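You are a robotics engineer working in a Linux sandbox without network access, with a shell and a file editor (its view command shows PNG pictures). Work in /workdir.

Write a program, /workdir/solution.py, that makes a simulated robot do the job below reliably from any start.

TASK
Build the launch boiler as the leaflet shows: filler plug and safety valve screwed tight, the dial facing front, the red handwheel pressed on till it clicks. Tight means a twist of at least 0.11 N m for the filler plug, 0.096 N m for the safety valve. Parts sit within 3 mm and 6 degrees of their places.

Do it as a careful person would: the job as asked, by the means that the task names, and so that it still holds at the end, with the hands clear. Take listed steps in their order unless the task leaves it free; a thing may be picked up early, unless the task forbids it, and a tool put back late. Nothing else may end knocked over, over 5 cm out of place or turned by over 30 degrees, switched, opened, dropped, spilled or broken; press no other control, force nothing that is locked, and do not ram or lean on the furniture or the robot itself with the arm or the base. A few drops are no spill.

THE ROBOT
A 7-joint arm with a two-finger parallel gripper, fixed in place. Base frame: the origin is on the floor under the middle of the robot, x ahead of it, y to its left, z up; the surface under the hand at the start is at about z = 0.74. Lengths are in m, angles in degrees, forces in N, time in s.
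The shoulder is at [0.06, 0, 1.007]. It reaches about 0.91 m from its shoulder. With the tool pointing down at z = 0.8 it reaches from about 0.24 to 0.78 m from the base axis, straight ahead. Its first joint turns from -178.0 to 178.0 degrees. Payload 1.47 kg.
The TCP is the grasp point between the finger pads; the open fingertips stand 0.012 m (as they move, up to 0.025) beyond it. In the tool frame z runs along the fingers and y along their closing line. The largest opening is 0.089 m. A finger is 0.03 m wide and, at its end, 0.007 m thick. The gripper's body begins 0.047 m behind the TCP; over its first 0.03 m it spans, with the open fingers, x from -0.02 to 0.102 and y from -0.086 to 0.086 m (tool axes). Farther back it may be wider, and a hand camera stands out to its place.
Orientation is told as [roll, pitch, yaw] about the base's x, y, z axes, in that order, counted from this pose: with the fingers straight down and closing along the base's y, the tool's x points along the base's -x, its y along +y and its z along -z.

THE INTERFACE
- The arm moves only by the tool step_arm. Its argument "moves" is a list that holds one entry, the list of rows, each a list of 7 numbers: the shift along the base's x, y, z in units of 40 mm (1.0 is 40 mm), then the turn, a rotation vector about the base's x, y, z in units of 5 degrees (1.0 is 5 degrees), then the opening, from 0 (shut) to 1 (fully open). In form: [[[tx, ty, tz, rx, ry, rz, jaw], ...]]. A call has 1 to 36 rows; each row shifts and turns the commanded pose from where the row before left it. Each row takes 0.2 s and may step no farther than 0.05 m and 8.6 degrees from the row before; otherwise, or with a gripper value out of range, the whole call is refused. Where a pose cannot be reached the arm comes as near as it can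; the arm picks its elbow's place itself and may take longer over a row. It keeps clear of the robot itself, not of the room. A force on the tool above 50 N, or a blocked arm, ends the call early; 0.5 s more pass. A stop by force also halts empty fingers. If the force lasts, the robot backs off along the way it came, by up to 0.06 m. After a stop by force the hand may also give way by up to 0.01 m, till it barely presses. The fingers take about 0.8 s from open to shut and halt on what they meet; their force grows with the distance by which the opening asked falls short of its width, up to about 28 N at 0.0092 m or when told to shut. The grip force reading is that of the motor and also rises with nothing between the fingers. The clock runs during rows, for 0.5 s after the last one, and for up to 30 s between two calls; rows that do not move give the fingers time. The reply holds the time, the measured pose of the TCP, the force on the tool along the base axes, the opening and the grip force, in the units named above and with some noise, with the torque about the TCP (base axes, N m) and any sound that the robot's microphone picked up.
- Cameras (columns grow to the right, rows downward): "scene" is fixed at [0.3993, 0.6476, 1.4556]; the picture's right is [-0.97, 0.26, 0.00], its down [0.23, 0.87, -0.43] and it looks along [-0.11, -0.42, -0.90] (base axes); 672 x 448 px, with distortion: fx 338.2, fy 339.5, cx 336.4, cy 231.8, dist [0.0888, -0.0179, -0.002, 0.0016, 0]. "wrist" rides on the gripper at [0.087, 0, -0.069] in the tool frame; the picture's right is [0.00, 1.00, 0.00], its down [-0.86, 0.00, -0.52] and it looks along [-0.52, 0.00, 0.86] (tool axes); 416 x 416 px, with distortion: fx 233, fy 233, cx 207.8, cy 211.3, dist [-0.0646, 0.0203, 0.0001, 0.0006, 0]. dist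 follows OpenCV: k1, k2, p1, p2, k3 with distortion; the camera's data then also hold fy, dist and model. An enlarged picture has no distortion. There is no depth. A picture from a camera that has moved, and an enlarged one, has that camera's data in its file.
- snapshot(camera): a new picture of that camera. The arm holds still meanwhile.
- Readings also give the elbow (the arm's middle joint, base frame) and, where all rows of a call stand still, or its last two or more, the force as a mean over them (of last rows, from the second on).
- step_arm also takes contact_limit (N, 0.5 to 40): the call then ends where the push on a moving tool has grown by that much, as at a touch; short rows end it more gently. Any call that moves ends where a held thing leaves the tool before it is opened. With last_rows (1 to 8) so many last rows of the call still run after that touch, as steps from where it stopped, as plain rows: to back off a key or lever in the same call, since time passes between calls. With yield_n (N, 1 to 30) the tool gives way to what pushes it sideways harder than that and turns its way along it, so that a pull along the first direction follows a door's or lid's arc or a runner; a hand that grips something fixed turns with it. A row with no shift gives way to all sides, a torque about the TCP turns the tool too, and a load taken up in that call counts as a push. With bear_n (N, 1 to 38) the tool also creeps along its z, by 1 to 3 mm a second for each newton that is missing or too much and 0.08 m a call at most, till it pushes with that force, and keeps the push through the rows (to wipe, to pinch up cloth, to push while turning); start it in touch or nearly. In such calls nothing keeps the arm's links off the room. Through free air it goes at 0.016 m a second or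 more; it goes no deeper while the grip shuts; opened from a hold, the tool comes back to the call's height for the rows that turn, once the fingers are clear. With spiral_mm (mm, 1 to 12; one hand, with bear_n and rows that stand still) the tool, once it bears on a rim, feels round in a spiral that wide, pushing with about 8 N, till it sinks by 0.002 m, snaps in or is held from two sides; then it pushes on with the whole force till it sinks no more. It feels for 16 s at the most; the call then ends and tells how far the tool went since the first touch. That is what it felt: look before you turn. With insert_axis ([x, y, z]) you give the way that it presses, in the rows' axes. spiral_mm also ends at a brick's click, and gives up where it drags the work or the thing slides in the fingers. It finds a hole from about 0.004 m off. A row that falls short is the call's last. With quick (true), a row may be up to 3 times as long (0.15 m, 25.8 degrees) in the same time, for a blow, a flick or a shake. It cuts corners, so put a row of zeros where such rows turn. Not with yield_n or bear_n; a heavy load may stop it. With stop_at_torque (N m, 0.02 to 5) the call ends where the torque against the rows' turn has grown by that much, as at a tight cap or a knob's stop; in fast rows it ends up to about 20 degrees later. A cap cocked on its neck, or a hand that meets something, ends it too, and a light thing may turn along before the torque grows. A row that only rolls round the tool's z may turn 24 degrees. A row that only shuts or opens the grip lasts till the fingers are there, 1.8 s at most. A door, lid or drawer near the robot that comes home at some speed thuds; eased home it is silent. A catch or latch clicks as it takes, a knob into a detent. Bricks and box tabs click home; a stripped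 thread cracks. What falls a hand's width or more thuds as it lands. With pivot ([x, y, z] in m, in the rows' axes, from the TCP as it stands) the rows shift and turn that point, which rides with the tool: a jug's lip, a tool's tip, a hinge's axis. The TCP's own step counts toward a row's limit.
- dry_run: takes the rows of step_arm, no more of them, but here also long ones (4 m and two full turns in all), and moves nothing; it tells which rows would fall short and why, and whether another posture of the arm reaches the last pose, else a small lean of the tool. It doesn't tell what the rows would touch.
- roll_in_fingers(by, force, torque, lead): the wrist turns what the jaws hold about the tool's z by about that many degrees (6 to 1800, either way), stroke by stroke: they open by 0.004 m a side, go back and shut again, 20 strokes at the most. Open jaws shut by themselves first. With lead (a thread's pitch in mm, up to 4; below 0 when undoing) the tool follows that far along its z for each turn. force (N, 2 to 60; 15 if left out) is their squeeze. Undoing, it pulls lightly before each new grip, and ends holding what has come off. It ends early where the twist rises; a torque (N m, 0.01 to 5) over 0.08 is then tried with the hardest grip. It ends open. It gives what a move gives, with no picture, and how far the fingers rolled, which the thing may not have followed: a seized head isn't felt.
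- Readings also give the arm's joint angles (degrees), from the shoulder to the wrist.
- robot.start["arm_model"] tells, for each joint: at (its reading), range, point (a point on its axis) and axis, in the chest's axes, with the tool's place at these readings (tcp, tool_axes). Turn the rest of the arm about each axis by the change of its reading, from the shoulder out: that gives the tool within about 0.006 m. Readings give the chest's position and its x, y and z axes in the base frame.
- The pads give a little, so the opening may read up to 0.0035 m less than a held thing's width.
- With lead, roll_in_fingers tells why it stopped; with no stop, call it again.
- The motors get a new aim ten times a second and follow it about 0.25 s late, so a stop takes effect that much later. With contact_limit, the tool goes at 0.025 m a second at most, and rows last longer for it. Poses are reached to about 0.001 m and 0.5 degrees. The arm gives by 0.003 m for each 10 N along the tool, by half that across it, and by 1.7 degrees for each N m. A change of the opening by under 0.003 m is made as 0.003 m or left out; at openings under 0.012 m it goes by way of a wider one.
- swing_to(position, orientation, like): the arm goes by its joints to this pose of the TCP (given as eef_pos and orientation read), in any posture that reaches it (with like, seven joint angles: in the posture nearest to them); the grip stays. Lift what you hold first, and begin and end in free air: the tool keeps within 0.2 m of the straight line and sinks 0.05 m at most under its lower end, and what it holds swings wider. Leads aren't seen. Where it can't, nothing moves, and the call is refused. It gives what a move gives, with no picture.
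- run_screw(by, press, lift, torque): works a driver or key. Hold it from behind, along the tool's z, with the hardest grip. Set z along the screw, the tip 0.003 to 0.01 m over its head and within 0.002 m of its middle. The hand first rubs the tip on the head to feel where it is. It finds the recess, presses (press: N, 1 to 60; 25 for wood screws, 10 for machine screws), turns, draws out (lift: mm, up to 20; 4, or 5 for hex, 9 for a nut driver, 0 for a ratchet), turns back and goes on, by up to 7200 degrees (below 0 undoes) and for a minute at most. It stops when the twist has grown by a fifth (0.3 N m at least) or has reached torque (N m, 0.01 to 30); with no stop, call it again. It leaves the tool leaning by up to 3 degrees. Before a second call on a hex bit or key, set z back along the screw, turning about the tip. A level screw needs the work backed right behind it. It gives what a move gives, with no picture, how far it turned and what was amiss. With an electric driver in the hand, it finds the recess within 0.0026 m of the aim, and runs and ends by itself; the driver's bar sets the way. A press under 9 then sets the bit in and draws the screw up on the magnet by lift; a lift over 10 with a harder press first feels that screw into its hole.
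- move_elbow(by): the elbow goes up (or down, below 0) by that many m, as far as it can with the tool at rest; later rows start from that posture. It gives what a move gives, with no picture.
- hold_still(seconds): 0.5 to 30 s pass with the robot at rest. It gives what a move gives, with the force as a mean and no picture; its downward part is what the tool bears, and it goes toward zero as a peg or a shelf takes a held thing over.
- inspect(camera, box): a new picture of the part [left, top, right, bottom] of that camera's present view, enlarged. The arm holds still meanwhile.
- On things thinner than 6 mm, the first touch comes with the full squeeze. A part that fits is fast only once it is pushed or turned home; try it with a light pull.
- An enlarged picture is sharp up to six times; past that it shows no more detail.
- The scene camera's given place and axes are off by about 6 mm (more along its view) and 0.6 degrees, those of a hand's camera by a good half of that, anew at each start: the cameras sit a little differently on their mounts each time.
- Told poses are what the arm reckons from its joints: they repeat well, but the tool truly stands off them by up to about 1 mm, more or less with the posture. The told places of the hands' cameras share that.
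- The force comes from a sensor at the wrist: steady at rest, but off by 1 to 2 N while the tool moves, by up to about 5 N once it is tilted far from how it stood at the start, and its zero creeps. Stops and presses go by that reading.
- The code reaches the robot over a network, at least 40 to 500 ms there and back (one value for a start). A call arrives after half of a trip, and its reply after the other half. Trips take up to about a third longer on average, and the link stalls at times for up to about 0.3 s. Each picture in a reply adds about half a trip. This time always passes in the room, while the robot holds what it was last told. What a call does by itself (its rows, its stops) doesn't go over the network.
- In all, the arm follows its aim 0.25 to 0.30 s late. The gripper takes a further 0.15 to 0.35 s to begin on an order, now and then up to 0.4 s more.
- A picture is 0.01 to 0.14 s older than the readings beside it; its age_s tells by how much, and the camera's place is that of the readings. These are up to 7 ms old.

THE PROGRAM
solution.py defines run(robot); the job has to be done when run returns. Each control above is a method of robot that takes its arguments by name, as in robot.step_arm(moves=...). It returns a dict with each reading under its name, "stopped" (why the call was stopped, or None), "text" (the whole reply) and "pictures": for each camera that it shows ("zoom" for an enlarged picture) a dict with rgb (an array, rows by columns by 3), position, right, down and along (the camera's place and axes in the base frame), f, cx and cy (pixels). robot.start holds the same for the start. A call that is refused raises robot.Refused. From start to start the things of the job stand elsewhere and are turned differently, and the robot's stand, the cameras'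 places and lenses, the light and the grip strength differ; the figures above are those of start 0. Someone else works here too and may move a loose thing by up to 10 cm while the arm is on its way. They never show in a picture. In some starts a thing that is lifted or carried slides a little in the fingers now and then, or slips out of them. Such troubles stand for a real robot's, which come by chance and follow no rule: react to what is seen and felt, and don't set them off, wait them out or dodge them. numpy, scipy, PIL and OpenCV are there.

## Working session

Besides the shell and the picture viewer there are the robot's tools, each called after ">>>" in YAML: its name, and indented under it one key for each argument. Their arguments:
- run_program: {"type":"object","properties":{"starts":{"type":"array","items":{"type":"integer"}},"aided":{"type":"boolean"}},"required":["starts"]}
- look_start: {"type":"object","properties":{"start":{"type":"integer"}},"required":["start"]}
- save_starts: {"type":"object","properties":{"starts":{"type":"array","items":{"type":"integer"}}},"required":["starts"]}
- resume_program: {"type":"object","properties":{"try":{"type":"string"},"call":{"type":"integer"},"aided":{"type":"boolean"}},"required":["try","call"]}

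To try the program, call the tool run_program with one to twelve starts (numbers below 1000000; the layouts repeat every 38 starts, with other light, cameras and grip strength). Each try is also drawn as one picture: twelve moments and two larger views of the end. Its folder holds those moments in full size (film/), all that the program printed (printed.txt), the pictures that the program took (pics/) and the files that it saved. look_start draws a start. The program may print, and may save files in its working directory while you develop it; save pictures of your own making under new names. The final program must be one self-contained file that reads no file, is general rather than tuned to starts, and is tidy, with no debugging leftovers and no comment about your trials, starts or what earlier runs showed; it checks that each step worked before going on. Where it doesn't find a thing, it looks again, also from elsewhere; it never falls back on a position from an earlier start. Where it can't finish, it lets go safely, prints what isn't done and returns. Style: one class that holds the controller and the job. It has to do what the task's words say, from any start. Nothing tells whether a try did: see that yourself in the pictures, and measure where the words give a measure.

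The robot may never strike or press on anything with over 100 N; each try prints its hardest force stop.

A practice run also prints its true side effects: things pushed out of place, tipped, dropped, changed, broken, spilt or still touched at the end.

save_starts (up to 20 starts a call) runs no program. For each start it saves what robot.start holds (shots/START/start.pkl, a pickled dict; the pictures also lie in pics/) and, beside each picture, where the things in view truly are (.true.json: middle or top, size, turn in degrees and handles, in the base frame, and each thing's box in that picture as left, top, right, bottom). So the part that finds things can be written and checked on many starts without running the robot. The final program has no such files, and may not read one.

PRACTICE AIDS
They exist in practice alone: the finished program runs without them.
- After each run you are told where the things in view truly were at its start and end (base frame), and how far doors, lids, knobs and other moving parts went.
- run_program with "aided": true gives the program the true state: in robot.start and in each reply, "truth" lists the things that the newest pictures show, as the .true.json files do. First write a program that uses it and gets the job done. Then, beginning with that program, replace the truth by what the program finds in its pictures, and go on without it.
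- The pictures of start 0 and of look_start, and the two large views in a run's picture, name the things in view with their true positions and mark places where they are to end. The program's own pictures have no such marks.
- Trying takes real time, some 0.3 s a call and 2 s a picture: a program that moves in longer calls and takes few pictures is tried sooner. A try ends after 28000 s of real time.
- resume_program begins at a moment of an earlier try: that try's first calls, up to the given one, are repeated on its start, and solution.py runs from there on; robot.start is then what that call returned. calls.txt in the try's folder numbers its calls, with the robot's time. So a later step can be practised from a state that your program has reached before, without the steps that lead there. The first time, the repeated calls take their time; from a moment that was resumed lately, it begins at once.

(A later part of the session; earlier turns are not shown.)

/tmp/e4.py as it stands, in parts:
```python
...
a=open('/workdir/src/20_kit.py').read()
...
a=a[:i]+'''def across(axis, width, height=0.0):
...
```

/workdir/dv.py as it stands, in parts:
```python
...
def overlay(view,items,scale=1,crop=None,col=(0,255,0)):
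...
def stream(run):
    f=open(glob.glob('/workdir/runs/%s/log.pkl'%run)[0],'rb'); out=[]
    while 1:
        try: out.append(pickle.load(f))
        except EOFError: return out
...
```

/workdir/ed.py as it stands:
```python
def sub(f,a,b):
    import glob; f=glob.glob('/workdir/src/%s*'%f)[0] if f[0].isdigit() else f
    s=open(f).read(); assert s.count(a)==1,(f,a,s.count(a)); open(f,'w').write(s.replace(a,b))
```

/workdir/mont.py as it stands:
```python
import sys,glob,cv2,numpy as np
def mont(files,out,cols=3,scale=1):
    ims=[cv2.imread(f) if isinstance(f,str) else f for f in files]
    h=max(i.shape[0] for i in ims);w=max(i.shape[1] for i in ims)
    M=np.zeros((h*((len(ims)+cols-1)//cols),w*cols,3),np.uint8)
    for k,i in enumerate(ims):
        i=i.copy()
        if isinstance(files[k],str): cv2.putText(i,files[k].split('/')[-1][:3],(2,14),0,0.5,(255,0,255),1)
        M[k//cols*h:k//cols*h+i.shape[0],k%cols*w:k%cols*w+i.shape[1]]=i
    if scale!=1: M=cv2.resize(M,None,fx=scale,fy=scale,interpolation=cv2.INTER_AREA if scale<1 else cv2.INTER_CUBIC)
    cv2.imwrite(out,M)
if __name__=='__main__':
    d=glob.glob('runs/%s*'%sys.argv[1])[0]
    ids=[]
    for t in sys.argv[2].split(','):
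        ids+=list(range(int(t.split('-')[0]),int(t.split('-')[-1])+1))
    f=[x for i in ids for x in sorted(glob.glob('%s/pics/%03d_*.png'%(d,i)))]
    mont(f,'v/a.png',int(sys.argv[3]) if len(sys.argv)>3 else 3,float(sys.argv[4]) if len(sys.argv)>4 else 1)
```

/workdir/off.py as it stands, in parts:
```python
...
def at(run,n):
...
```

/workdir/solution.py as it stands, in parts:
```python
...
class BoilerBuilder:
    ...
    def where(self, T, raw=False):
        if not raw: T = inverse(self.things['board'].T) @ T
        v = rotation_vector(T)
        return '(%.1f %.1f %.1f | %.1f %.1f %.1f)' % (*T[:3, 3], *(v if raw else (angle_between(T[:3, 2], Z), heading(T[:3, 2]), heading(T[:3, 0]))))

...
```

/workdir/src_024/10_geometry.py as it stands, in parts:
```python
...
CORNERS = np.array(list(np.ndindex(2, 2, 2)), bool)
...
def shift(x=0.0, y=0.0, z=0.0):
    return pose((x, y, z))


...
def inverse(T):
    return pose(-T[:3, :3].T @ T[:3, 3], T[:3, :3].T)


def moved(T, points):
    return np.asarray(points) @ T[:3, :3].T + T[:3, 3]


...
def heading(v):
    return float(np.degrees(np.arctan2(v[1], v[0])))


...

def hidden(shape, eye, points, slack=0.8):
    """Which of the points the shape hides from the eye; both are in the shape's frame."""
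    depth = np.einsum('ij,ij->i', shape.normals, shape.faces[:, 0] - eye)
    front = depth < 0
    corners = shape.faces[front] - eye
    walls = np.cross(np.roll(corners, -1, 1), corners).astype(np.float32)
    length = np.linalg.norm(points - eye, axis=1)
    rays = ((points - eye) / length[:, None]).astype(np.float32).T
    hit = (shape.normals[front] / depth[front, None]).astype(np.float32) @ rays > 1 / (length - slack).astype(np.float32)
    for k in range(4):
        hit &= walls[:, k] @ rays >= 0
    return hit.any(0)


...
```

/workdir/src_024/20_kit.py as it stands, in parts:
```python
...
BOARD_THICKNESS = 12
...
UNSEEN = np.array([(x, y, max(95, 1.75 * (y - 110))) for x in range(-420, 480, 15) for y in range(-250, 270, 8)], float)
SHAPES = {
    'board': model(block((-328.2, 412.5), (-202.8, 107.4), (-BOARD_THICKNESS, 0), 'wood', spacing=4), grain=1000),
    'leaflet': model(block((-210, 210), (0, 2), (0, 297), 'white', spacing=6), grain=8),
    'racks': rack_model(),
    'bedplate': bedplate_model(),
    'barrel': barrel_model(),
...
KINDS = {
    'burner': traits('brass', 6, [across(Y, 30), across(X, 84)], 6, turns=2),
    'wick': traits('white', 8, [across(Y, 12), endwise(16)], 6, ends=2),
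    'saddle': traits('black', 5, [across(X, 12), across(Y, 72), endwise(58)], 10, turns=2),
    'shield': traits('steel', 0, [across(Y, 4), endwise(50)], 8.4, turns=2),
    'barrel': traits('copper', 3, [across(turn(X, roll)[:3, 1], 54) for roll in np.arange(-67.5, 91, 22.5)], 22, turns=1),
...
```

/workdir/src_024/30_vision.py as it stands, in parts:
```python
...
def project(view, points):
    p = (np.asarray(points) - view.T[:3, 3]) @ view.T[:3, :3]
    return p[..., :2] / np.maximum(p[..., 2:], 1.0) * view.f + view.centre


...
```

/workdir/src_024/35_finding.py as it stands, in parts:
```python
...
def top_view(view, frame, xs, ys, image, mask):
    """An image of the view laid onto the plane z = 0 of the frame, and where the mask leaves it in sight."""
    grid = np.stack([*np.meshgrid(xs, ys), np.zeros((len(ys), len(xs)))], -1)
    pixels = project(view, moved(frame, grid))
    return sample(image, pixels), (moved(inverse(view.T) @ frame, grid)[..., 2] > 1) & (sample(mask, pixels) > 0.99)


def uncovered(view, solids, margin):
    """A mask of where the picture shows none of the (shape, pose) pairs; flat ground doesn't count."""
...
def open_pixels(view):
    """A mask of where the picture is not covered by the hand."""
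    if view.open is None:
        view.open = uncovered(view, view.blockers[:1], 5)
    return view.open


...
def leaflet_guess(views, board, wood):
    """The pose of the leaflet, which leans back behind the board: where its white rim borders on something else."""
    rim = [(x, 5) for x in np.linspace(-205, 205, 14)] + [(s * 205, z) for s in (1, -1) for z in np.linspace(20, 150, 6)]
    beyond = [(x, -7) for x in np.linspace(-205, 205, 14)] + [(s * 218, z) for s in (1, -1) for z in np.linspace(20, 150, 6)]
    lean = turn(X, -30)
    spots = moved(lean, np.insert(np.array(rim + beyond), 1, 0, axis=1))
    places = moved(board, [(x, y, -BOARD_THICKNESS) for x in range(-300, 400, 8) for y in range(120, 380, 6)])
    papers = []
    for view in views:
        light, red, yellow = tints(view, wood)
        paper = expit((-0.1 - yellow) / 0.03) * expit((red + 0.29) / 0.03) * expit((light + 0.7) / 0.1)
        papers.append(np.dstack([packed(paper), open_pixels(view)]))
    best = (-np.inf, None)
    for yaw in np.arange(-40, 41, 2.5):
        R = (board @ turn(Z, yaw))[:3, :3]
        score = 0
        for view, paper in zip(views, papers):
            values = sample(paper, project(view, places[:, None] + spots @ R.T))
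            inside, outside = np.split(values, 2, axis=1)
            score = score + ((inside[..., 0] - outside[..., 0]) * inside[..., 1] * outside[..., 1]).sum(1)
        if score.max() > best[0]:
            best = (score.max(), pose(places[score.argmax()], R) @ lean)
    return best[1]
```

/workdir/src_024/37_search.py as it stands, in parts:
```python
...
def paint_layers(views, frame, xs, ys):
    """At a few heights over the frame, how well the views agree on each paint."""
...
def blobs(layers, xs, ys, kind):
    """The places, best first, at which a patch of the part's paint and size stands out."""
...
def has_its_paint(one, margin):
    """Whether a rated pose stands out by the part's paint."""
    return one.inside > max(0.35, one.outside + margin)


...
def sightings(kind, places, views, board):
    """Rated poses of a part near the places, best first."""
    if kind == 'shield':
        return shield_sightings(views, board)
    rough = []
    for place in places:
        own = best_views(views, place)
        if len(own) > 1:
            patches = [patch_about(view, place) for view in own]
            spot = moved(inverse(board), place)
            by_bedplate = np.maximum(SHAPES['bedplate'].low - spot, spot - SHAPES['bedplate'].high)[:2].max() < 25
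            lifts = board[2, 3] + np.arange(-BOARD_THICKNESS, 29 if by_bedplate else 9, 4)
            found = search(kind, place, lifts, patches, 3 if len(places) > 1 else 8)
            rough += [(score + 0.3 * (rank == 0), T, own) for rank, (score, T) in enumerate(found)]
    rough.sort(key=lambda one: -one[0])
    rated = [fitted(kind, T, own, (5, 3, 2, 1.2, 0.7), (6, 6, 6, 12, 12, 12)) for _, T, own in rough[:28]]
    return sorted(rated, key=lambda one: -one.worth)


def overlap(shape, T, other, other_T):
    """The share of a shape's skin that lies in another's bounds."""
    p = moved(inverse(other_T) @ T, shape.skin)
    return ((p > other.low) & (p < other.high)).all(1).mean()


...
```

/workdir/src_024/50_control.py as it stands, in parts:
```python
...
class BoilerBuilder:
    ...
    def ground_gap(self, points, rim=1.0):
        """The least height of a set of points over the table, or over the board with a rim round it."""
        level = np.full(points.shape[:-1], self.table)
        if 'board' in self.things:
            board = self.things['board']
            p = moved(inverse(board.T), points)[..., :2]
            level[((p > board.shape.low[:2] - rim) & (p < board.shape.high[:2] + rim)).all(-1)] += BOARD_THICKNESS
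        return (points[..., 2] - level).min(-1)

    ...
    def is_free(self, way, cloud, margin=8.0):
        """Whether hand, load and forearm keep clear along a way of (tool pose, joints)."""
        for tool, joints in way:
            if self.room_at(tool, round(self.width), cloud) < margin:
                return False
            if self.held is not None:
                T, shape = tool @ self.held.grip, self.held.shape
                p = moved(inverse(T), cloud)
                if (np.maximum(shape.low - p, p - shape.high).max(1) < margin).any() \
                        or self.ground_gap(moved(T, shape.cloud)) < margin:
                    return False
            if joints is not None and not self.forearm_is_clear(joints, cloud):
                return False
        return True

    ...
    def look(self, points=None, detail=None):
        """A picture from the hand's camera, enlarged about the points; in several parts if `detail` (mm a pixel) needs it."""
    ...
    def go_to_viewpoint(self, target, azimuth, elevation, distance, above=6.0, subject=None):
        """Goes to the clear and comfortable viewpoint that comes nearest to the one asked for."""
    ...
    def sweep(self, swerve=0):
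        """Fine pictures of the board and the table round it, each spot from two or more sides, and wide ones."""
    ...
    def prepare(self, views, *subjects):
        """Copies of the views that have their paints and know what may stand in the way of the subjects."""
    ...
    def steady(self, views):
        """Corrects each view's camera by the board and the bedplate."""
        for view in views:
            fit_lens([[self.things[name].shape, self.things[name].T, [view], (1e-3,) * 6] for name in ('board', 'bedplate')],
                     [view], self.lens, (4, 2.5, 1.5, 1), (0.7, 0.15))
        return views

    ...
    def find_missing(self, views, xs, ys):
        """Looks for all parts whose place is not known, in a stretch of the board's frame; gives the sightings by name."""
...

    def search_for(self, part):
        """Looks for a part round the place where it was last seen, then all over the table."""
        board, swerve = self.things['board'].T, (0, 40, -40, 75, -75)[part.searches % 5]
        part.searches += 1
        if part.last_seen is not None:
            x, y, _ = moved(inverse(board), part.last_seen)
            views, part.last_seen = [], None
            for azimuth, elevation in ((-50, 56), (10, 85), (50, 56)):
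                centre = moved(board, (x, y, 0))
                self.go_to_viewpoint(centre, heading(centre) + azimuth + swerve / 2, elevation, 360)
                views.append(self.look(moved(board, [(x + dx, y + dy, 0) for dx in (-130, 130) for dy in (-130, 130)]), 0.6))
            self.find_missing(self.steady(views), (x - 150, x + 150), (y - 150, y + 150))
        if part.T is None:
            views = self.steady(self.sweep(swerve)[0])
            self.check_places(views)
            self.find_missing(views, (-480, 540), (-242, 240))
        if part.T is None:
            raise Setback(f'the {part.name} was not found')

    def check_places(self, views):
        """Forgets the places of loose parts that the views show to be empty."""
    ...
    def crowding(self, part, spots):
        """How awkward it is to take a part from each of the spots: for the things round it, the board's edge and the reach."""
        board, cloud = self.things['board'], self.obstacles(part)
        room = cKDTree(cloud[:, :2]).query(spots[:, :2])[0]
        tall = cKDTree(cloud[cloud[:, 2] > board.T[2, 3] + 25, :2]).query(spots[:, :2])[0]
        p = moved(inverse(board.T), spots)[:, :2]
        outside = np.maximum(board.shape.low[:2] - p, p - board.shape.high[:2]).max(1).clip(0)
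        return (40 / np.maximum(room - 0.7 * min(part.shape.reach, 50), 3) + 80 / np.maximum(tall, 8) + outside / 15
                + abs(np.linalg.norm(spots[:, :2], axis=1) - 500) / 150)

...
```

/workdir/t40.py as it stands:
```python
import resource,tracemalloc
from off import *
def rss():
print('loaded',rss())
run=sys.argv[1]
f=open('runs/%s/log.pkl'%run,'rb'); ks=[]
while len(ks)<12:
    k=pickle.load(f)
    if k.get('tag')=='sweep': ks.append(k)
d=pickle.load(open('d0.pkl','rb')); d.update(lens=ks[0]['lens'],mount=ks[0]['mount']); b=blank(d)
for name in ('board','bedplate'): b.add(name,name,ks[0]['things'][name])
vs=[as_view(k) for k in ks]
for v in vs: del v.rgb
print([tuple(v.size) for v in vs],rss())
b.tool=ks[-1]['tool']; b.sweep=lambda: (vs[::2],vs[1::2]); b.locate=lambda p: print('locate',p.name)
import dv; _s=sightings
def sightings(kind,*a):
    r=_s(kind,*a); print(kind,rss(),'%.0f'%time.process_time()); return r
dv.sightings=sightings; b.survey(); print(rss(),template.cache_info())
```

```bash
cd /workdir && for r in runs/02[024]_*; do grep -v '] lower' $r/log.txt | grep -B3 'slipped out' | grep -B2 -A1 'left the tool' | cut -c1-130 | sed "s/^/$(basename $r) /"; done | grep -v -- '--$' | head -120; head -30 runs/024_start155/calls.txt
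```

```text
020_start115 [387 809s p82] heard  thud
020_start115 stopped in row 18: the held thing left the tool; the commanded pose is now the measured one
020_start115 [387 809s p82] stopped: stopped in row 18: the held thing left the tool; the commanded pose is now the measured one [-0.3  0.2 -0.
020_start115 the shield 2 slipped out of the fingers
020_start115 [419 899s p96] hover (-160.8 -56.8 2.5 | 89.8 29.2 119.2) s0.82 last 0.79
020_start115 [427 913s p96] grip w48.5 of 50.0 27.4 [-1.1  1.6  8.3] [-0.3  0.6]
020_start115 [428 914s p96] stopped: stopped in row 3: the held thing left the tool; the commanded pose is now the measured one [0.5 0.6 0. ]
020_start115 the shield 2 slipped out of the fingers
020_start134 [868 1855s p169] hover (126.1 94.3 1.0 | 0.1 -165.5 39.7) s0.90 last 0.90
020_start134 [876 1868s p169] grip w22.8 of 22.4 27.8 [ 0.3  0.3 -0.1] [0.5 0.5]
020_start134 [878 1871s p169] stopped: stopped in row 3: the held thing left the tool; the commanded pose is now the measured one [ 0.3  0.1 -0
020_start134 the funnel slipped out of the fingers
022_start152 [631 1359s p156] heard  thud
022_start152 stopped in row 31: the held thing left the tool; the commanded pose is now the measured one
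022_start152 [631 1359s p156] stopped: stopped in row 31: the held thing left the tool; the commanded pose is now the measured one [0.5 0.1 0.1
022_start152 the plug slipped out of the fingers
022_start152 [677 1460s p182] hover (-78.4 -77.2 21.7 | 179.9 61.8 -132.4) s0.95 last 0.95
022_start152 [685 1473s p182] grip w22.0 of 22.0 27.0 [-0.1  0.1 -0.1] [-0.6  0.3]
022_start152 [688 1482s p182] stopped: stopped in row 22: the held thing left the tool; the commanded pose is now the measured one [-0.1 -0.1  
022_start152 the plug slipped out of the fingers
022_start152 [847 1945s p228] hover (405.2 -79.4 0.1 | 0.6 -168.6 50.7) s0.81 last 0.77
022_start152 [855 1960s p228] grip w30.1 of 30.0 27.2 [ 0.7 -0.4  0.5] [0.1 0.5]
022_start152 [858 1964s p228] stopped: stopped in row 1: the held thing left the tool; the commanded pose is now the measured one [ 0.5 -0.1  0
022_start152 the dome slipped out of the fingers
022_start154 [432 841s p98] hover (30.8 -145.6 33.8 | 0.2 -91.8 -0.1) s0.68 last 0.73
022_start154 [439 853s p98] grip w54.0 of 54.0 24.1 [ 0.8 -0.9  0.9] [-0.1  0.4]
022_start154 [441 856s p98] stopped: stopped in row 3: the held thing left the tool; the commanded pose is now the measured one [-0.2 -0.1  0.3
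022_start154 the barrel slipped out of the fingers
022_start154 [907 1968s p210] heard  thud
022_start154 stopped in row 13: the held thing left the tool; the commanded pose is now the measured one
022_start154 [907 1968s p210] stopped: stopped in row 13: the held thing left the tool; the commanded pose is now the measured one [ 0.2  0.3 -
022_start154 the wheel slipped out of the fingers
022_start154 [1416 2829s p366] heard  thud
022_start154 stopped in row 11: the held thing left the tool; the commanded pose is now the measured one
022_start154 [1416 2829s p366] stopped: stopped in row 11: the held thing left the tool; the commanded pose is now the measured one [ 0.1 -0.1 
022_start154 the funnel top slipped out of the fingers
022_start156 [567 1258s p126] hover (236.1 -22.6 3.4 | 0.7 3.3 44.9) s0.99 last 1.00
022_start156 [575 1272s p126] grip w22.1 of 22.0 23.5 [ 0.3 -0.3  0.1] [-0.2 -0.6]
022_start156 [577 1275s p126] stopped: stopped in row 3: the held thing left the tool; the commanded pose is now the measured one [0.4 0.  0.1]
022_start156 the plug slipped out of the fingers
022_start158 [477 1002s p108] hover (-251.4 -38.1 2.7 | 90.1 92.1 2.1) s0.77 last 0.76
022_start158 [483 1011s p108] grip w50.0 of 50.0 26.7 [0.1 0.  0.5] [-0.4  0.2]
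022_start158 [486 1016s p108] stopped: stopped in row 4: the held thing left the tool; the commanded pose is now the measured one [ 0.1 -0.4 -0
022_start158 the shield 1 slipped out of the fingers
024_start155 [1470 2691s p309] heard  thud
024_start155 stopped in row 10: the held thing left the tool; the commanded pose is now the measured one
024_start155 [1470 2691s p309] stopped: stopped in row 10: the held thing left the tool; the commanded pose is now the measured one [ 0.2  0.5 
024_start155 the funnel top slipped out of the fingers
024_start157 [339 598s p74] hover (-215.5 39.8 -0.0 | 0.1 -137.7 -0.1) s0.91 last 0.93
024_start157 [346 611s p74] grip w72.0 of 72.0 28.0 [0.6 0.3 0.2] [-0.3 -0.3]
024_start157 [348 614s p74] stopped: stopped in row 3: the held thing left the tool; the commanded pose is now the measured one [ 0.   0.2 -0.6
024_start157 the saddle 2 slipped out of the fingers
024_start157 [741 1419s p149] hover (71.3 -3.8 62.3 | 90.0 -89.6 -179.7) s0.96 last 1.00
024_start157 [748 1431s p149] grip w4.0 of 4.0 25.5 [ 0.5 -0.5  0.1] [-0.2 -0.4]
024_start157 [750 1434s p149] stopped: stopped in row 3: the held thing left the tool; the commanded pose is now the measured one [ 0.3 -0.3  0
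024_start157 the shield 2 slipped out of the fingers
024_start157 [1458 2850s p299] hover (133.8 109.7 -2.0 | 42.1 89.9 36.1) s0.93 last 0.91
024_start157 [1463 2859s p299] grip w16.0 of 16.0 28.2 [-0.1  0.6  0.9] [ 0.2 -0.4]
024_start157 [1467 2864s p299] stopped: stopped in row 4: the held thing left the tool; the commanded pose is now the measured one [-0.1  0.6  
024_start157 the separator top slipped out of the fingers
024_start157 [1717 3256s p383] hover (217.4 34.8 15.4 | 92.6 0.4 92.2) s0.91 last 0.89
024_start157 [1722 3266s p383] grip w22.9 of 22.4 28.2 [-0.6  1.2  1.4] [-0.4 -0. ]
024_start157 [1724 3269s p383] stopped: stopped in row 3: the held thing left the tool; the commanded pose is now the measured one [-0.5  1.   
024_start157 the funnel slipped out of the fingers
024_start157 [1802 3385s p417] heard  thud
024_start157 stopped in row 12: the held thing left the tool; the commanded pose is now the measured one
024_start157 [1802 3385s p417] stopped: stopped in row 12: the held thing left the tool; the commanded pose is now the measured one [-0.8  1.2 
024_start157 the funnel slipped out of the fingers
024_start158 [684 1186s p125] hover (30.6 -145.5 33.2 | 0.3 -75.7 -0.0) s0.61 last 0.63
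024_start158 [688 1194s p125] grip w54.0 of 54.0 27.3 [-0.1 -0.8  3. ] [-0.2  0.1]
024_start158 [692 1199s p125] stopped: stopped in row 9: the held thing left the tool; the commanded pose is now the measured one [-0.5 -0.4 -0
024_start158 the barrel slipped out of the fingers
024_start158 [1039 1919s p198] heard  thud
024_start158 stopped in row 8: the held thing left the tool; the commanded pose is now the measured one
024_start158 [1039 1919s p198] stopped: stopped in row 8: the held thing left the tool; the commanded pose is now the measured one [ 0.  -0.5 -
024_start158 the dome slipped out of the fingers
024_start158 [1455 2560s p318] hover (304.2 -92.5 0.4 | 0.0 58.0 56.9) s0.82 last 0.85
024_start158 [1463 2572s p318] grip w16.0 of 16.0 27.3 [-0.7  0.1  0. ] [0.2 0.4]
024_start158 [1468 2578s p318] stopped: stopped in row 8: the held thing left the tool; the commanded pose is now the measured one [-0.5  0.1 -
024_start158 the separator top slipped out of the fingers
024_start158 [1801 3120s p397] hover (-263.7 -149.7 6.7 | 97.3 -0.9 89.1) s0.69 last 0.75
024_start158 [1807 3130s p397] grip w44.0 of 46.0 22.9 [ 0.5  0.7 -1.3] [-0.   0.2]
024_start158 [1809 3132s p397] stopped: stopped in row 3: the held thing left the tool; the commanded pose is now the measured one [ 0.6  1.1 -
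024_start158 the bend slipped out of the fingers
024_start158 [1933 3313s p435] hover (-263.7 -152.2 6.8 | 97.1 -1.7 87.9) s0.65 last 0.63
024_start158 [1941 3325s p435] grip w49.6 of 51.5 22.9 [-1.2  0.1  3.7] [0.5 0.5]
024_start158 [1942 3326s p435] stopped: stopped in row 4: the held thing left the tool; the commanded pose is now the measured one [-0.8  0.5  
024_start158 the bend slipped out of the fingers
024_start163 [850 1558s p158] heard  thud
024_start163 stopped in row 24: the held thing left the tool; the commanded pose is now the measured one
024_start163 [850 1558s p158] stopped: stopped in row 24: the held thing left the tool; the commanded pose is now the measured one [-1.   0.2 -
024_start163 the dome slipped out of the fingers
024_start165 [1185 2441s p234] heard  thud
024_start165 stopped in row 6: the held thing left the tool; the commanded pose is now the measured one
024_start165 [1185 2441s p234] stopped: stopped in row 6: the held thing left the tool; the commanded pose is now the measured one [-0.9  0.1  
024_start165 the separator slipped out of the fingers
024_start166 [568 930s p108] hover (30.6 -146.3 34.6 | 0.5 -70.9 -0.1) s0.68 last 0.70
024_start166 [574 940s p108] grip w54.0 of 54.0 28.5 [0.3 1.  0.5] [-0.1 -0.4]
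024_start166 [578 945s p108] stopped: stopped in row 8: the held thing left the tool; the commanded pose is now the measured one [0.4 0.4 0.4]
024_start166 the barrel slipped out of the fingers
024_start166 [769 1289s p141] heard  thud
024_start166 stopped in row 6: the held thing left the tool; the commanded pose is now the measured one
024_start166 [769 1289s p141] stopped: stopped in row 6: the held thing left the tool; the commanded pose is now the measured one [0.2 0.3 0.2]
024_start166 the plug slipped out of the fingers
024_start166 [890 1476s p172] heard  thud
024_start166 stopped in row 6: the held thing left the tool; the commanded pose is now the measured one
024_start166 [890 1476s p172] stopped: stopped in row 6: the held thing left the tool; the commanded pose is now the measured one [-0.3  0.   0
024_start166 the plug slipped out of the fingers
024_start166 [1845 3169s p391] hover (361.2 -90.2 8.8 | 63.6 -135.5 48.8) s0.93 last 0.84
024_start166 [1853 3180s p391] grip w29.2 of 30.0 27.9 [-0.2 -1.6  0.4] [ 0.5 -0.7]
024_start166 [1855 3183s p391] stopped: stopped in row 3: the held thing left the tool; the commanded pose is now the measured one [-0.1 -1.7  
024_start166 the funnel top slipped out of the fingers
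1 0.1 s inspect
2 1.3 s dry_run
3 9.3 s step_arm
4 14.6 s step_arm
5 14.8 s inspect
6 15.2 s inspect
7 15.4 s dry_run
8 18.0 s step_arm
9 18.1 s inspect
10 18.4 s inspect
11 18.7 s dry_run
12 23.0 s step_arm
13 23.2 s inspect
14 23.4 s inspect
15 23.7 s dry_run
16 29.2 s step_arm
17 29.4 s inspect
18 29.6 s inspect
19 29.9 s dry_run
20 32.4 s step_arm
21 32.5 s inspect
22 32.8 s inspect
23 34.2 s step_arm
24 34.4 s dry_run
25 38.5 s step_arm
26 38.6 s inspect
27 38.9 s inspect
28 41.3 s step_arm
29 41.5 s inspect
30 43.9 s step_arm
```

```bash
cd /workdir && python - <<'E'
from ed import sub
sub('35','''def uncovered(view, solids, margin):
    """A mask of where the picture shows none of the (shape, pose) pairs; flat ground doesn't count."""
    mask = np.pad(view.filled[1:-1, 1:-1], 1) * np.uint8(255)
    for shape, T in solids:
        for face in project(view, moved(T, shape.faces[~np.isin(shape.paints, ('wood', 'grey'))])):''','''def uncovered(view, solids, margin, paints=PAINTS):
    """A mask of where the picture shows none of the (shape, pose) pairs' faces that have one of the paints."""
    mask = np.pad(view.filled[1:-1, 1:-1], 1) * np.uint8(255)
    for shape, T in solids:
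        for face in project(view, moved(T, shape.faces[np.isin(shape.paints, paints)])):''')
sub('35','''# ------------------------------------------------------------------ finding things
''','''# ------------------------------------------------------------------ finding things

PAINTS = ('brass', 'copper', 'black', 'white', 'red', 'steel')

''')
sub('37','''PAINTS = ('brass', 'copper', 'black', 'white', 'red', 'steel')
''','')
sub('37','''def paint_layers(views, frame, xs, ys):
    """At a few heights over the frame, how well the views agree on each paint."""
    layers = {}
    for height in (-5, 7, 19):
        total, count = 0, 0
        for view in views:
            shares, seen = top_view(view, frame @ shift(z=height), xs, ys, view.paints, view.open)
''','''def paint_layers(views, masks, frame, xs, ys, heights):
    """At the heights over the frame, how well the views agree on each paint."""
    layers = {}
    for height in heights:
        total, count = 0, 0
        for view, mask in zip(views, masks):
            shares, seen = top_view(view, frame @ shift(z=height), xs, ys, view.paints, mask)
''')
sub('37','''def paint_match(shape, T, view):''','''def perches(kind, views, board, solids):
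    """Places on top of what is built at which a patch of the part's paint shows that doesn't belong there."""
    paint, (xs, ys) = KINDS[kind].paint, (np.arange(-130, 210, 2.0), np.arange(-76, 77, 2.0))
    masks = [uncovered(view, solids, 3, [paint]) & open_pixels(view) for view in views]
    cloud = moved(inverse(board), np.vstack([moved(T, shape.cloud) for shape, T in solids]))
    tree, grid, layers = cKDTree(cloud), np.stack(np.meshgrid(xs, ys), -1), {}
    for height, layer in paint_layers(views, masks, board, xs, ys, range(28, 200, 9)).items():
        near = tree.query(np.dstack([grid, 0 * grid[..., 0] + height]), distance_upper_bound=min(30, SHAPES[kind].reach + 8))[0]
        layers[height] = layer * np.isfinite(near)[..., None]
    return blobs(layers, xs, ys, kind)


def paint_match(shape, T, view):''')
sub('37','''            lifts = board[2, 3] + np.arange(-BOARD_THICKNESS, 29 if by_bedplate else 9, 4)
''','''            lifts = board[2, 3] + np.arange(-BOARD_THICKNESS, 29 if by_bedplate else 9, 4)
            if by_bedplate and spot[2] > 27:
                lifts = place[2] + np.arange(-min(SHAPES[kind].reach, 35) - 12, 9, 4)
''')
sub('37','''    """The share of a shape's skin that lies in another's bounds."""
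    p = moved(inverse(other_T) @ T, shape.skin)
    return ((p > other.low) & (p < other.high)).all(1).mean()


def find_parts(kinds, views, board, xs, ys, known):
    """Finds as many of the parts as the views show, the most telling ones first."""
    kinds, found = list(kinds), []
    for least in (0.5, 0.42):
        solids = known + [(SHAPES[one.kind], one.T) for one in found]
        masked = [SimpleNamespace(**{**vars(view), 'open': uncovered(view, solids, 3) & open_pixels(view)}) for view in views]
        layers = paint_layers(masked, board, xs, ys)
        candidates = [one for kind in set(kinds)
                      for one in sightings(kind, moved(board, blobs(layers, xs, ys, kind)[:KINDS[kind].rivals]), views, board)]
        for one in sorted(candidates, key=lambda one: -one.worth):
            shape = SHAPES[one.kind]
            taken = [(SHAPES[other.kind], other.T) for other in found] + [solid for solid in known if solid[0] is shape]
            if one.kind in kinds and has_its_paint(one, 0.1) and not any(
                    max(overlap(shape, one.T, *other), overlap(*other, shape, one.T)) > 0.25 for other in taken):
''','''    """The share of a shape's skin that lies within another shape or falls in with its skin."""
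    relative = inverse(other_T) @ T
    p, normals = moved(relative, shape.skin), shape.skin_normals @ relative[:3, :3].T
    near = ((p > other.low - 2) & (p < other.high + 2)).all(1)
    nearest = cKDTree(other.skin).query(p[near])[1] if near.any() else []
    over = ((p[near] - other.skin[nearest]) * other.skin_normals[nearest]).sum(1)
    alike = (normals[near] * other.skin_normals[nearest]).sum(1) > 0.5
    return (over < np.where(alike, 2, -1.5)).sum() / len(p)


def clashes(kind, T, solids):
    """Whether a part at the pose would take up the room of one of the (shape, pose) pairs."""
    return any(max(overlap(SHAPES[kind], T, *other), overlap(*other, SHAPES[kind], T)) > 0.25 for other in solids)


def find_parts(kinds, views, board, xs, ys, known, perched):
    """Finds as many of the parts as the views show, the most telling ones first; if `perched`, also on top of what is built."""
    kinds, found = list(kinds), []
    for least in (0.5, 0.42):
        solids, candidates = known + [(SHAPES[one.kind], one.T) for one in found], []
        layers = paint_layers(views, [uncovered(view, solids, 3) & open_pixels(view) for view in views], board, xs, ys, (-5, 7, 19))
        for kind in set(kinds):
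            candidates += sightings(kind, moved(board, blobs(layers, xs, ys, kind)[:KINDS[kind].rivals]), views, board)
            if perched and kind != 'shield':
                candidates += sightings(kind, moved(board, perches(kind, views, board, solids)[:6]), views, board)
        for one in sorted(candidates, key=lambda one: -one.worth):
            shape, taken = SHAPES[one.kind], known + [(SHAPES[other.kind], other.T) for other in found]
            if one.kind in kinds and has_its_paint(one, 0.1) and not clashes(one.kind, one.T, taken):
''')
sub('50','''    def find_missing(self, views, xs, ys):''','''    def find_missing(self, views, xs, ys, perched=False):''')
sub('50','''np.arange(*ys, 2.0), known):''','''np.arange(*ys, 2.0), known, perched):''')
E
python - <<'E'
from dv import *
for run,lo,hi in (('024_start163',282,336),('024_start165',273,326)):
    S=stream(run)
    print(run,[(k['n'],k['tag'][:4],cv2.imdecode(k['picture']['rgb'],1).shape[:2]) for k in S if 'picture' in k and lo<=k['n']<=hi and cv2.imdecode(k['picture']['rgb'],1).shape[0]*cv2.imdecode(k['picture']['rgb'],1).shape[1]>420*420])
E
```

```text
024_start163 [(283, 'revi', (416, 817)), (296, 'revi', (416, 821)), (302, 'revi', (416, 818)), (307, 'whee', (789, 813)), (308, 'whee', (809, 812)), (309, 'whee', (783, 810)), (310, 'whee', (803, 1187)), (312, 'whee', (803, 1187)), (314, 'whee', (803, 1187)), (316, 'whee', (803, 1180)), (318, 'whee', (803, 1180)), (320, 'whee', (799, 809)), (322, 'whee', (800, 1184)), (324, 'whee', (803, 1192)), (326, 'whee', (1029, 1182)), (328, 'whee', (802, 1141)), (330, 'whee', (800, 1184)), (332, 'whee', (800, 1182))]
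024_start165 [(274, 'revi', (416, 818)), (299, 'sepa', (803, 810)), (300, 'sepa', (808, 812)), (301, 'sepa', (787, 813)), (302, 'sepa', (803, 1181)), (304, 'sepa', (800, 1181)), (306, 'sepa', (803, 1184)), (308, 'sepa', (803, 1183)), (310, 'sepa', (801, 1178)), (312, 'sepa', (803, 1180)), (314, 'sepa', (800, 1179)), (316, 'sepa', (803, 1179)), (318, 'sepa', (800, 1181)), (320, 'sepa', (803, 1182)), (322, 'sepa', (800, 1189)), (324, 'sepa', (800, 1189))]
```

```bash
cd /workdir && cat > t46.py <<'E'
from off import *
ims=[]
def test(run,ns,name,xy):
    b=at(run,ns[0]); b.things[name].T=None; vs=b.steady([b.view(n) for n in ns]); t0=time.time(); B=b.things['board'].T
    solids=[(t.shape,t.T) for t in b.things.values() if t.T is not None and t.kind not in ('board','racks')]
    print(perches(b.things[name].kind,b.prepare(vs),B,solids)[:6], '%.1fs'%(time.time()-t0))
    b.find_missing(vs,(xy[0]-150,xy[0]+150),(xy[1]-150,xy[1]+150),True); print(run,ns,'%.0fs'%(time.time()-t0))
    T=b.things[name].T
    return [overlay(v,[(b.things[name].shape,T)] if T is not None else [],crop=(moved(B,xy),70,330)) for v in vs[:4]]
ims+=test('024_start163',[283,296,302,308],'wheel',(90,0,120))
ims+=test('024_start163',[312,314,316,318],'wheel',(90,0,120))
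ims+=test('024_start165',[299,300,301,274],'separator top',(160,0,85))
ims+=test('024_start165',[304,306,308,310],'separator top',(160,0,85))
mont(ims,'v/a.png',4)
E
python t46.py
```

```text
[[ 90.   0. 118.]
 [120.  28.  91.]
 [ 56.  50.  37.]
 [184.  64.  28.]] 0.6s
found wheel (90.8 -2.0 131.2 | 179.5 -147.2 -132.5) s0.56 i0.96 o0.03
024_start163 [283, 296, 302, 308] 3s
[[ 94.   0. 109.]
 [ 52.  -4. 163.]
 [134.   4.  64.]
 [162.   6.  28.]
 [168.  22.  37.]
 [180.  12.  37.]] 0.8s
024_start163 [312, 314, 316, 318] 8s
[[126.  -6.  55.]
 [168.  -6.  82.]
 [ 92. -20.  28.]
 [178.  14.  55.]
 [ 56.   0. 145.]
 [156.  28.  46.]] 0.8s
found separator top (167.3 6.7 74.1 | 0.4 -107.0 90.5) s0.71 i0.90 o0.14
024_start165 [299, 300, 301, 274] 4s
[[132.  12. 109.]
 [134.  -8. 109.]
 [180.   4.  82.]
 [108. -10. 136.]
 [168.  28.  37.]
 [100. -22.  28.]] 0.9s
found separator top (166.2 6.7 74.4 | 2.2 -28.1 89.9) s0.67 i0.94 o0.34
024_start165 [304, 306, 308, 310] 3s
```

View /workdir/v/a.png

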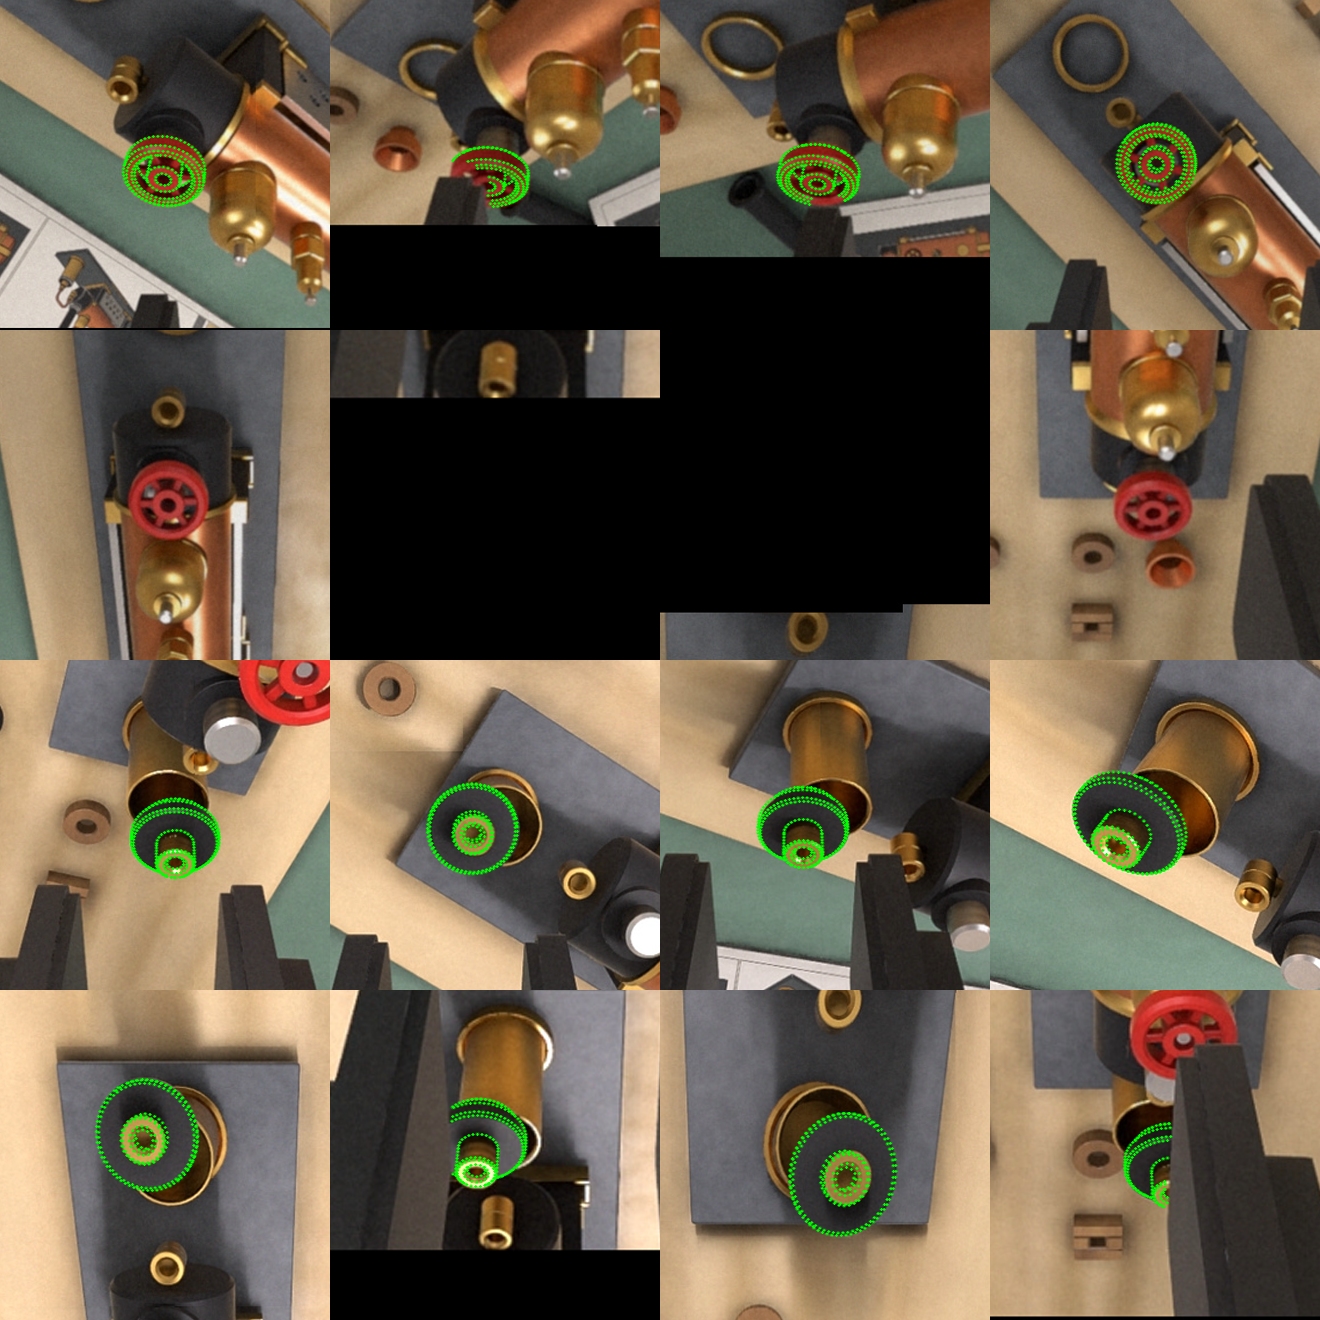

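```bash
cd /workdir && python - <<'E'
from ed import sub
sub('37','np.arange(-min(SHAPES[kind].reach, 35) - 12, 9, 4)','np.arange(-min(SHAPES[kind].reach, 35) - 14, 19, 4)')
sub('37','''            by_bedplate = np.maximum(SHAPES['bedplate'].low - spot, spot - SHAPES['bedplate'].high)[:2].max() < 25
''','''            by_bedplate = beyond(SHAPES['bedplate'], spot[:2]) < 25
''')
sub('10','''def hidden(shape, eye''','''def beyond(shape, points):
    """How far points in the shape's frame, of two or three coordinates, lie outside its bounds."""
    count = np.shape(points)[-1]
    return np.maximum(shape.low[:count] - points, points - shape.high[:count]).max(-1)


def hidden(shape, eye''')
sub('37',"""    near = ((p > other.low - 2) & (p < other.high + 2)).all(1)
""","""    near = beyond(other, p) < 2
""")
sub('35',"""    beyond = [(x, -7)""","""    outside = [(x, -7)""")
sub('35',"np.array(rim + beyond)","np.array(rim + outside)")
sub('35',"""            inside, outside = np.split(values, 2, axis=1)
            score = score + ((inside[..., 0] - outside[..., 0]) * inside[..., 1] * outside[..., 1]).sum(1)""","""            on, off = np.split(values, 2, axis=1)
            score = score + ((on[..., 0] - off[..., 0]) * on[..., 1] * off[..., 1]).sum(1)""")
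sub('50',"""            p = moved(inverse(board.T), points)[..., :2]
            level[((p > board.shape.low[:2] - rim) & (p < board.shape.high[:2] + rim)).all(-1)] += BOARD_THICKNESS
""","""            level[beyond(board.shape, moved(inverse(board.T), points)[..., :2]) < rim] += BOARD_THICKNESS
""")
sub('50',"""                p = moved(inverse(T), cloud)
                if (np.maximum(shape.low - p, p - shape.high).max(1) < margin).any() \\
                        or self.ground_gap(moved(T, shape.cloud)) < margin:
""","""                if min(beyond(shape, moved(inverse(T), cloud)).min(), self.ground_gap(moved(T, shape.cloud))) < margin:
""")
sub('50',"""        p = moved(inverse(board.T), spots)[:, :2]
        outside = np.maximum(board.shape.low[:2] - p, p - board.shape.high[:2]).max(1).clip(0)
""","""        outside = beyond(board.shape, moved(inverse(board.T), spots)[:, :2]).clip(0)
""")
sub('50','''    def search_for(self, part):
        """Looks for a part round the place where it was last seen, then all over the table."""''','''    def views_round(self, centre, extent, swerve, elevation):
        """Pictures from three sides of a box with the given centre and half sizes in the board's frame."""
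        board, views = self.things['board'].T, []
        middle, corners = moved(board, centre), moved(board, centre + np.where(CORNERS, extent, np.negative(extent)))
        for azimuth, slope in ((-50, elevation), (10, 85), (50, elevation)):
            self.go_to_viewpoint(middle, heading(middle) + azimuth + swerve / 2, slope, 360)
            views.append(self.look(corners, 0.6))
        return views

    def search_for(self, part):
        """Looks for a part round the place where it was last seen, then all over the table; it may also lie on the boiler."""''')
sub('50','''            views, part.last_seen = [], None
            for azimuth, elevation in ((-50, 56), (10, 85), (50, 56)):
                centre = moved(board, (x, y, 0))
                self.go_to_viewpoint(centre, heading(centre) + azimuth + swerve / 2, elevation, 360)
                views.append(self.look(moved(board, [(x + dx, y + dy, 0) for dx in (-130, 130) for dy in (-130, 130)]), 0.6))
            self.find_missing(self.steady(views), (x - 150, x + 150), (y - 150, y + 150))
        if part.T is None:
            views = self.steady(self.sweep(swerve)[0])
            self.check_places(views)
            self.find_missing(views, (-480, 540), (-242, 240))
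''','''            part.last_seen, perched = None, beyond(SHAPES['bedplate'], np.array([x, y])) < 70
            views = self.views_round((x, y, 0), (130, 130, 0), swerve, 56)
            if perched:
                views += self.views_round(*BOILER, swerve, 50)
            self.find_missing(self.steady(views), (x - 150, x + 150), (y - 150, y + 150), perched)
        if part.T is None:
            views = self.steady(self.sweep(swerve)[0] + self.views_round(*BOILER, -swerve, 50))
            self.check_places(views)
            self.find_missing(views, (-480, 540), (-242, 240), True)
''')
sub('20','''SHAPES = {
''','''# The middle and the half sizes of the room that the boiler takes up, in the board's frame.
BOILER = (40, 0, 80), (150, 55, 70)
SHAPES = {
''')
E
grep -n "beyond" src/*.py | cut -c1-140; python t46.py | grep -v '^ *\['; python t40.py 024_start162 | tail -20
```

```text
src/10_geometry.py:179:def beyond(shape, points):
src/25_robot.py:8:    """How far the fingertips stand beyond the TCP; they swing on links."""
src/37_search.py:280:            by_bedplate = beyond(SHAPES['bedplate'], spot[:2]) < 25
src/37_search.py:295:    near = beyond(other, p) < 2
src/50_control.py:105:            level[beyond(board.shape, moved(inverse(board.T), points)[..., :2]) < rim] += BOARD_THICKNESS
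src/50_control.py:119:                if min(beyond(shape, moved(inverse(T), cloud)).min(), self.ground_gap(moved(T, shape.cloud))) < margin
src/50_control.py:421:            part.last_seen, perched = None, beyond(SHAPES['bedplate'], np.array([x, y])) < 70
src/50_control.py:559:        outside = beyond(board.shape, moved(inverse(board.T), spots)[:, :2]).clip(0)
found wheel (90.8 -2.0 122.4 | 0.5 33.6 47.4) s0.55 i0.96 o0.03
024_start163 [283, 296, 302, 308] 4s
024_start163 [312, 314, 316, 318] 10s
found separator top (166.5 6.2 74.5 | 0.6 17.6 86.2) s0.73 i0.90 o0.16
024_start165 [299, 300, 301, 274] 5s
found separator top (166.1 6.7 74.9 | 2.5 -29.0 89.8) s0.66 i0.94 o0.34
024_start165 [304, 306, 308, 310] 3s
separator VmPeak:715 VmSize:670 VmHWM:271 VmRSS:226 30
separator top VmPeak:715 VmSize:670 VmHWM:271 VmRSS:226 32
funnel VmPeak:715 VmSize:672 VmHWM:271 VmRSS:228 34
funnel top VmPeak:715 VmSize:672 VmHWM:271 VmRSS:228 35
wick VmPeak:715 VmSize:677 VmHWM:271 VmRSS:233 37
dome VmPeak:715 VmSize:677 VmHWM:271 VmRSS:233 39
plug VmPeak:715 VmSize:679 VmHWM:271 VmRSS:235 42
found separator top (238.0 -209.7 -4.3 | 33.1 -89.8 36.5) s0.76 i0.90 o0.12
found burner (-285.0 -207.6 -0.3 | 20.0 -92.7 146.0) s0.66 i0.90 o0.03
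found funnel (30.0 101.6 0.3 | 0.2 -88.7 43.2) s0.73 i0.90 o0.03
found separator (-323.3 52.3 1.0 | 0.5 -134.2 58.5) s0.68 i0.91 o0.23
found wheel (363.9 -22.5 3.0 | 3.7 -5.8 123.0) s0.58 i0.89 o0.02
found funnel top (102.5 -216.5 -12.1 | 2.7 -85.2 45.2) s0.84 i0.77 o0.04
found dial (300.3 -22.4 -0.7 | 0.6 -18.9 -0.3) s0.60 i0.79 o0.10
found dome (390.9 -120.8 0.7 | 0.5 160.2 43.1) s0.70 i0.88 o0.04
found valve (237.5 -92.8 3.2 | 0.2 46.2 117.9) s0.70 i0.77 o0.04
found plug (211.7 -30.3 10.4 | 87.9 -165.3 101.1) s0.63 i0.85 o0.02
found wick (-49.1 -213.4 3.4 | 177.8 -98.3 -134.8) s0.73 i0.52 o0.02
found wick (-238.2 -25.8 0.2 | 1.1 -140.8 45.3) s0.70 i0.43 o0.08
VmPeak:715 VmSize:679 VmHWM:271 VmRSS:236 CacheInfo(hits=147473, misses=3255, maxsize=None, currsize=3255)
```

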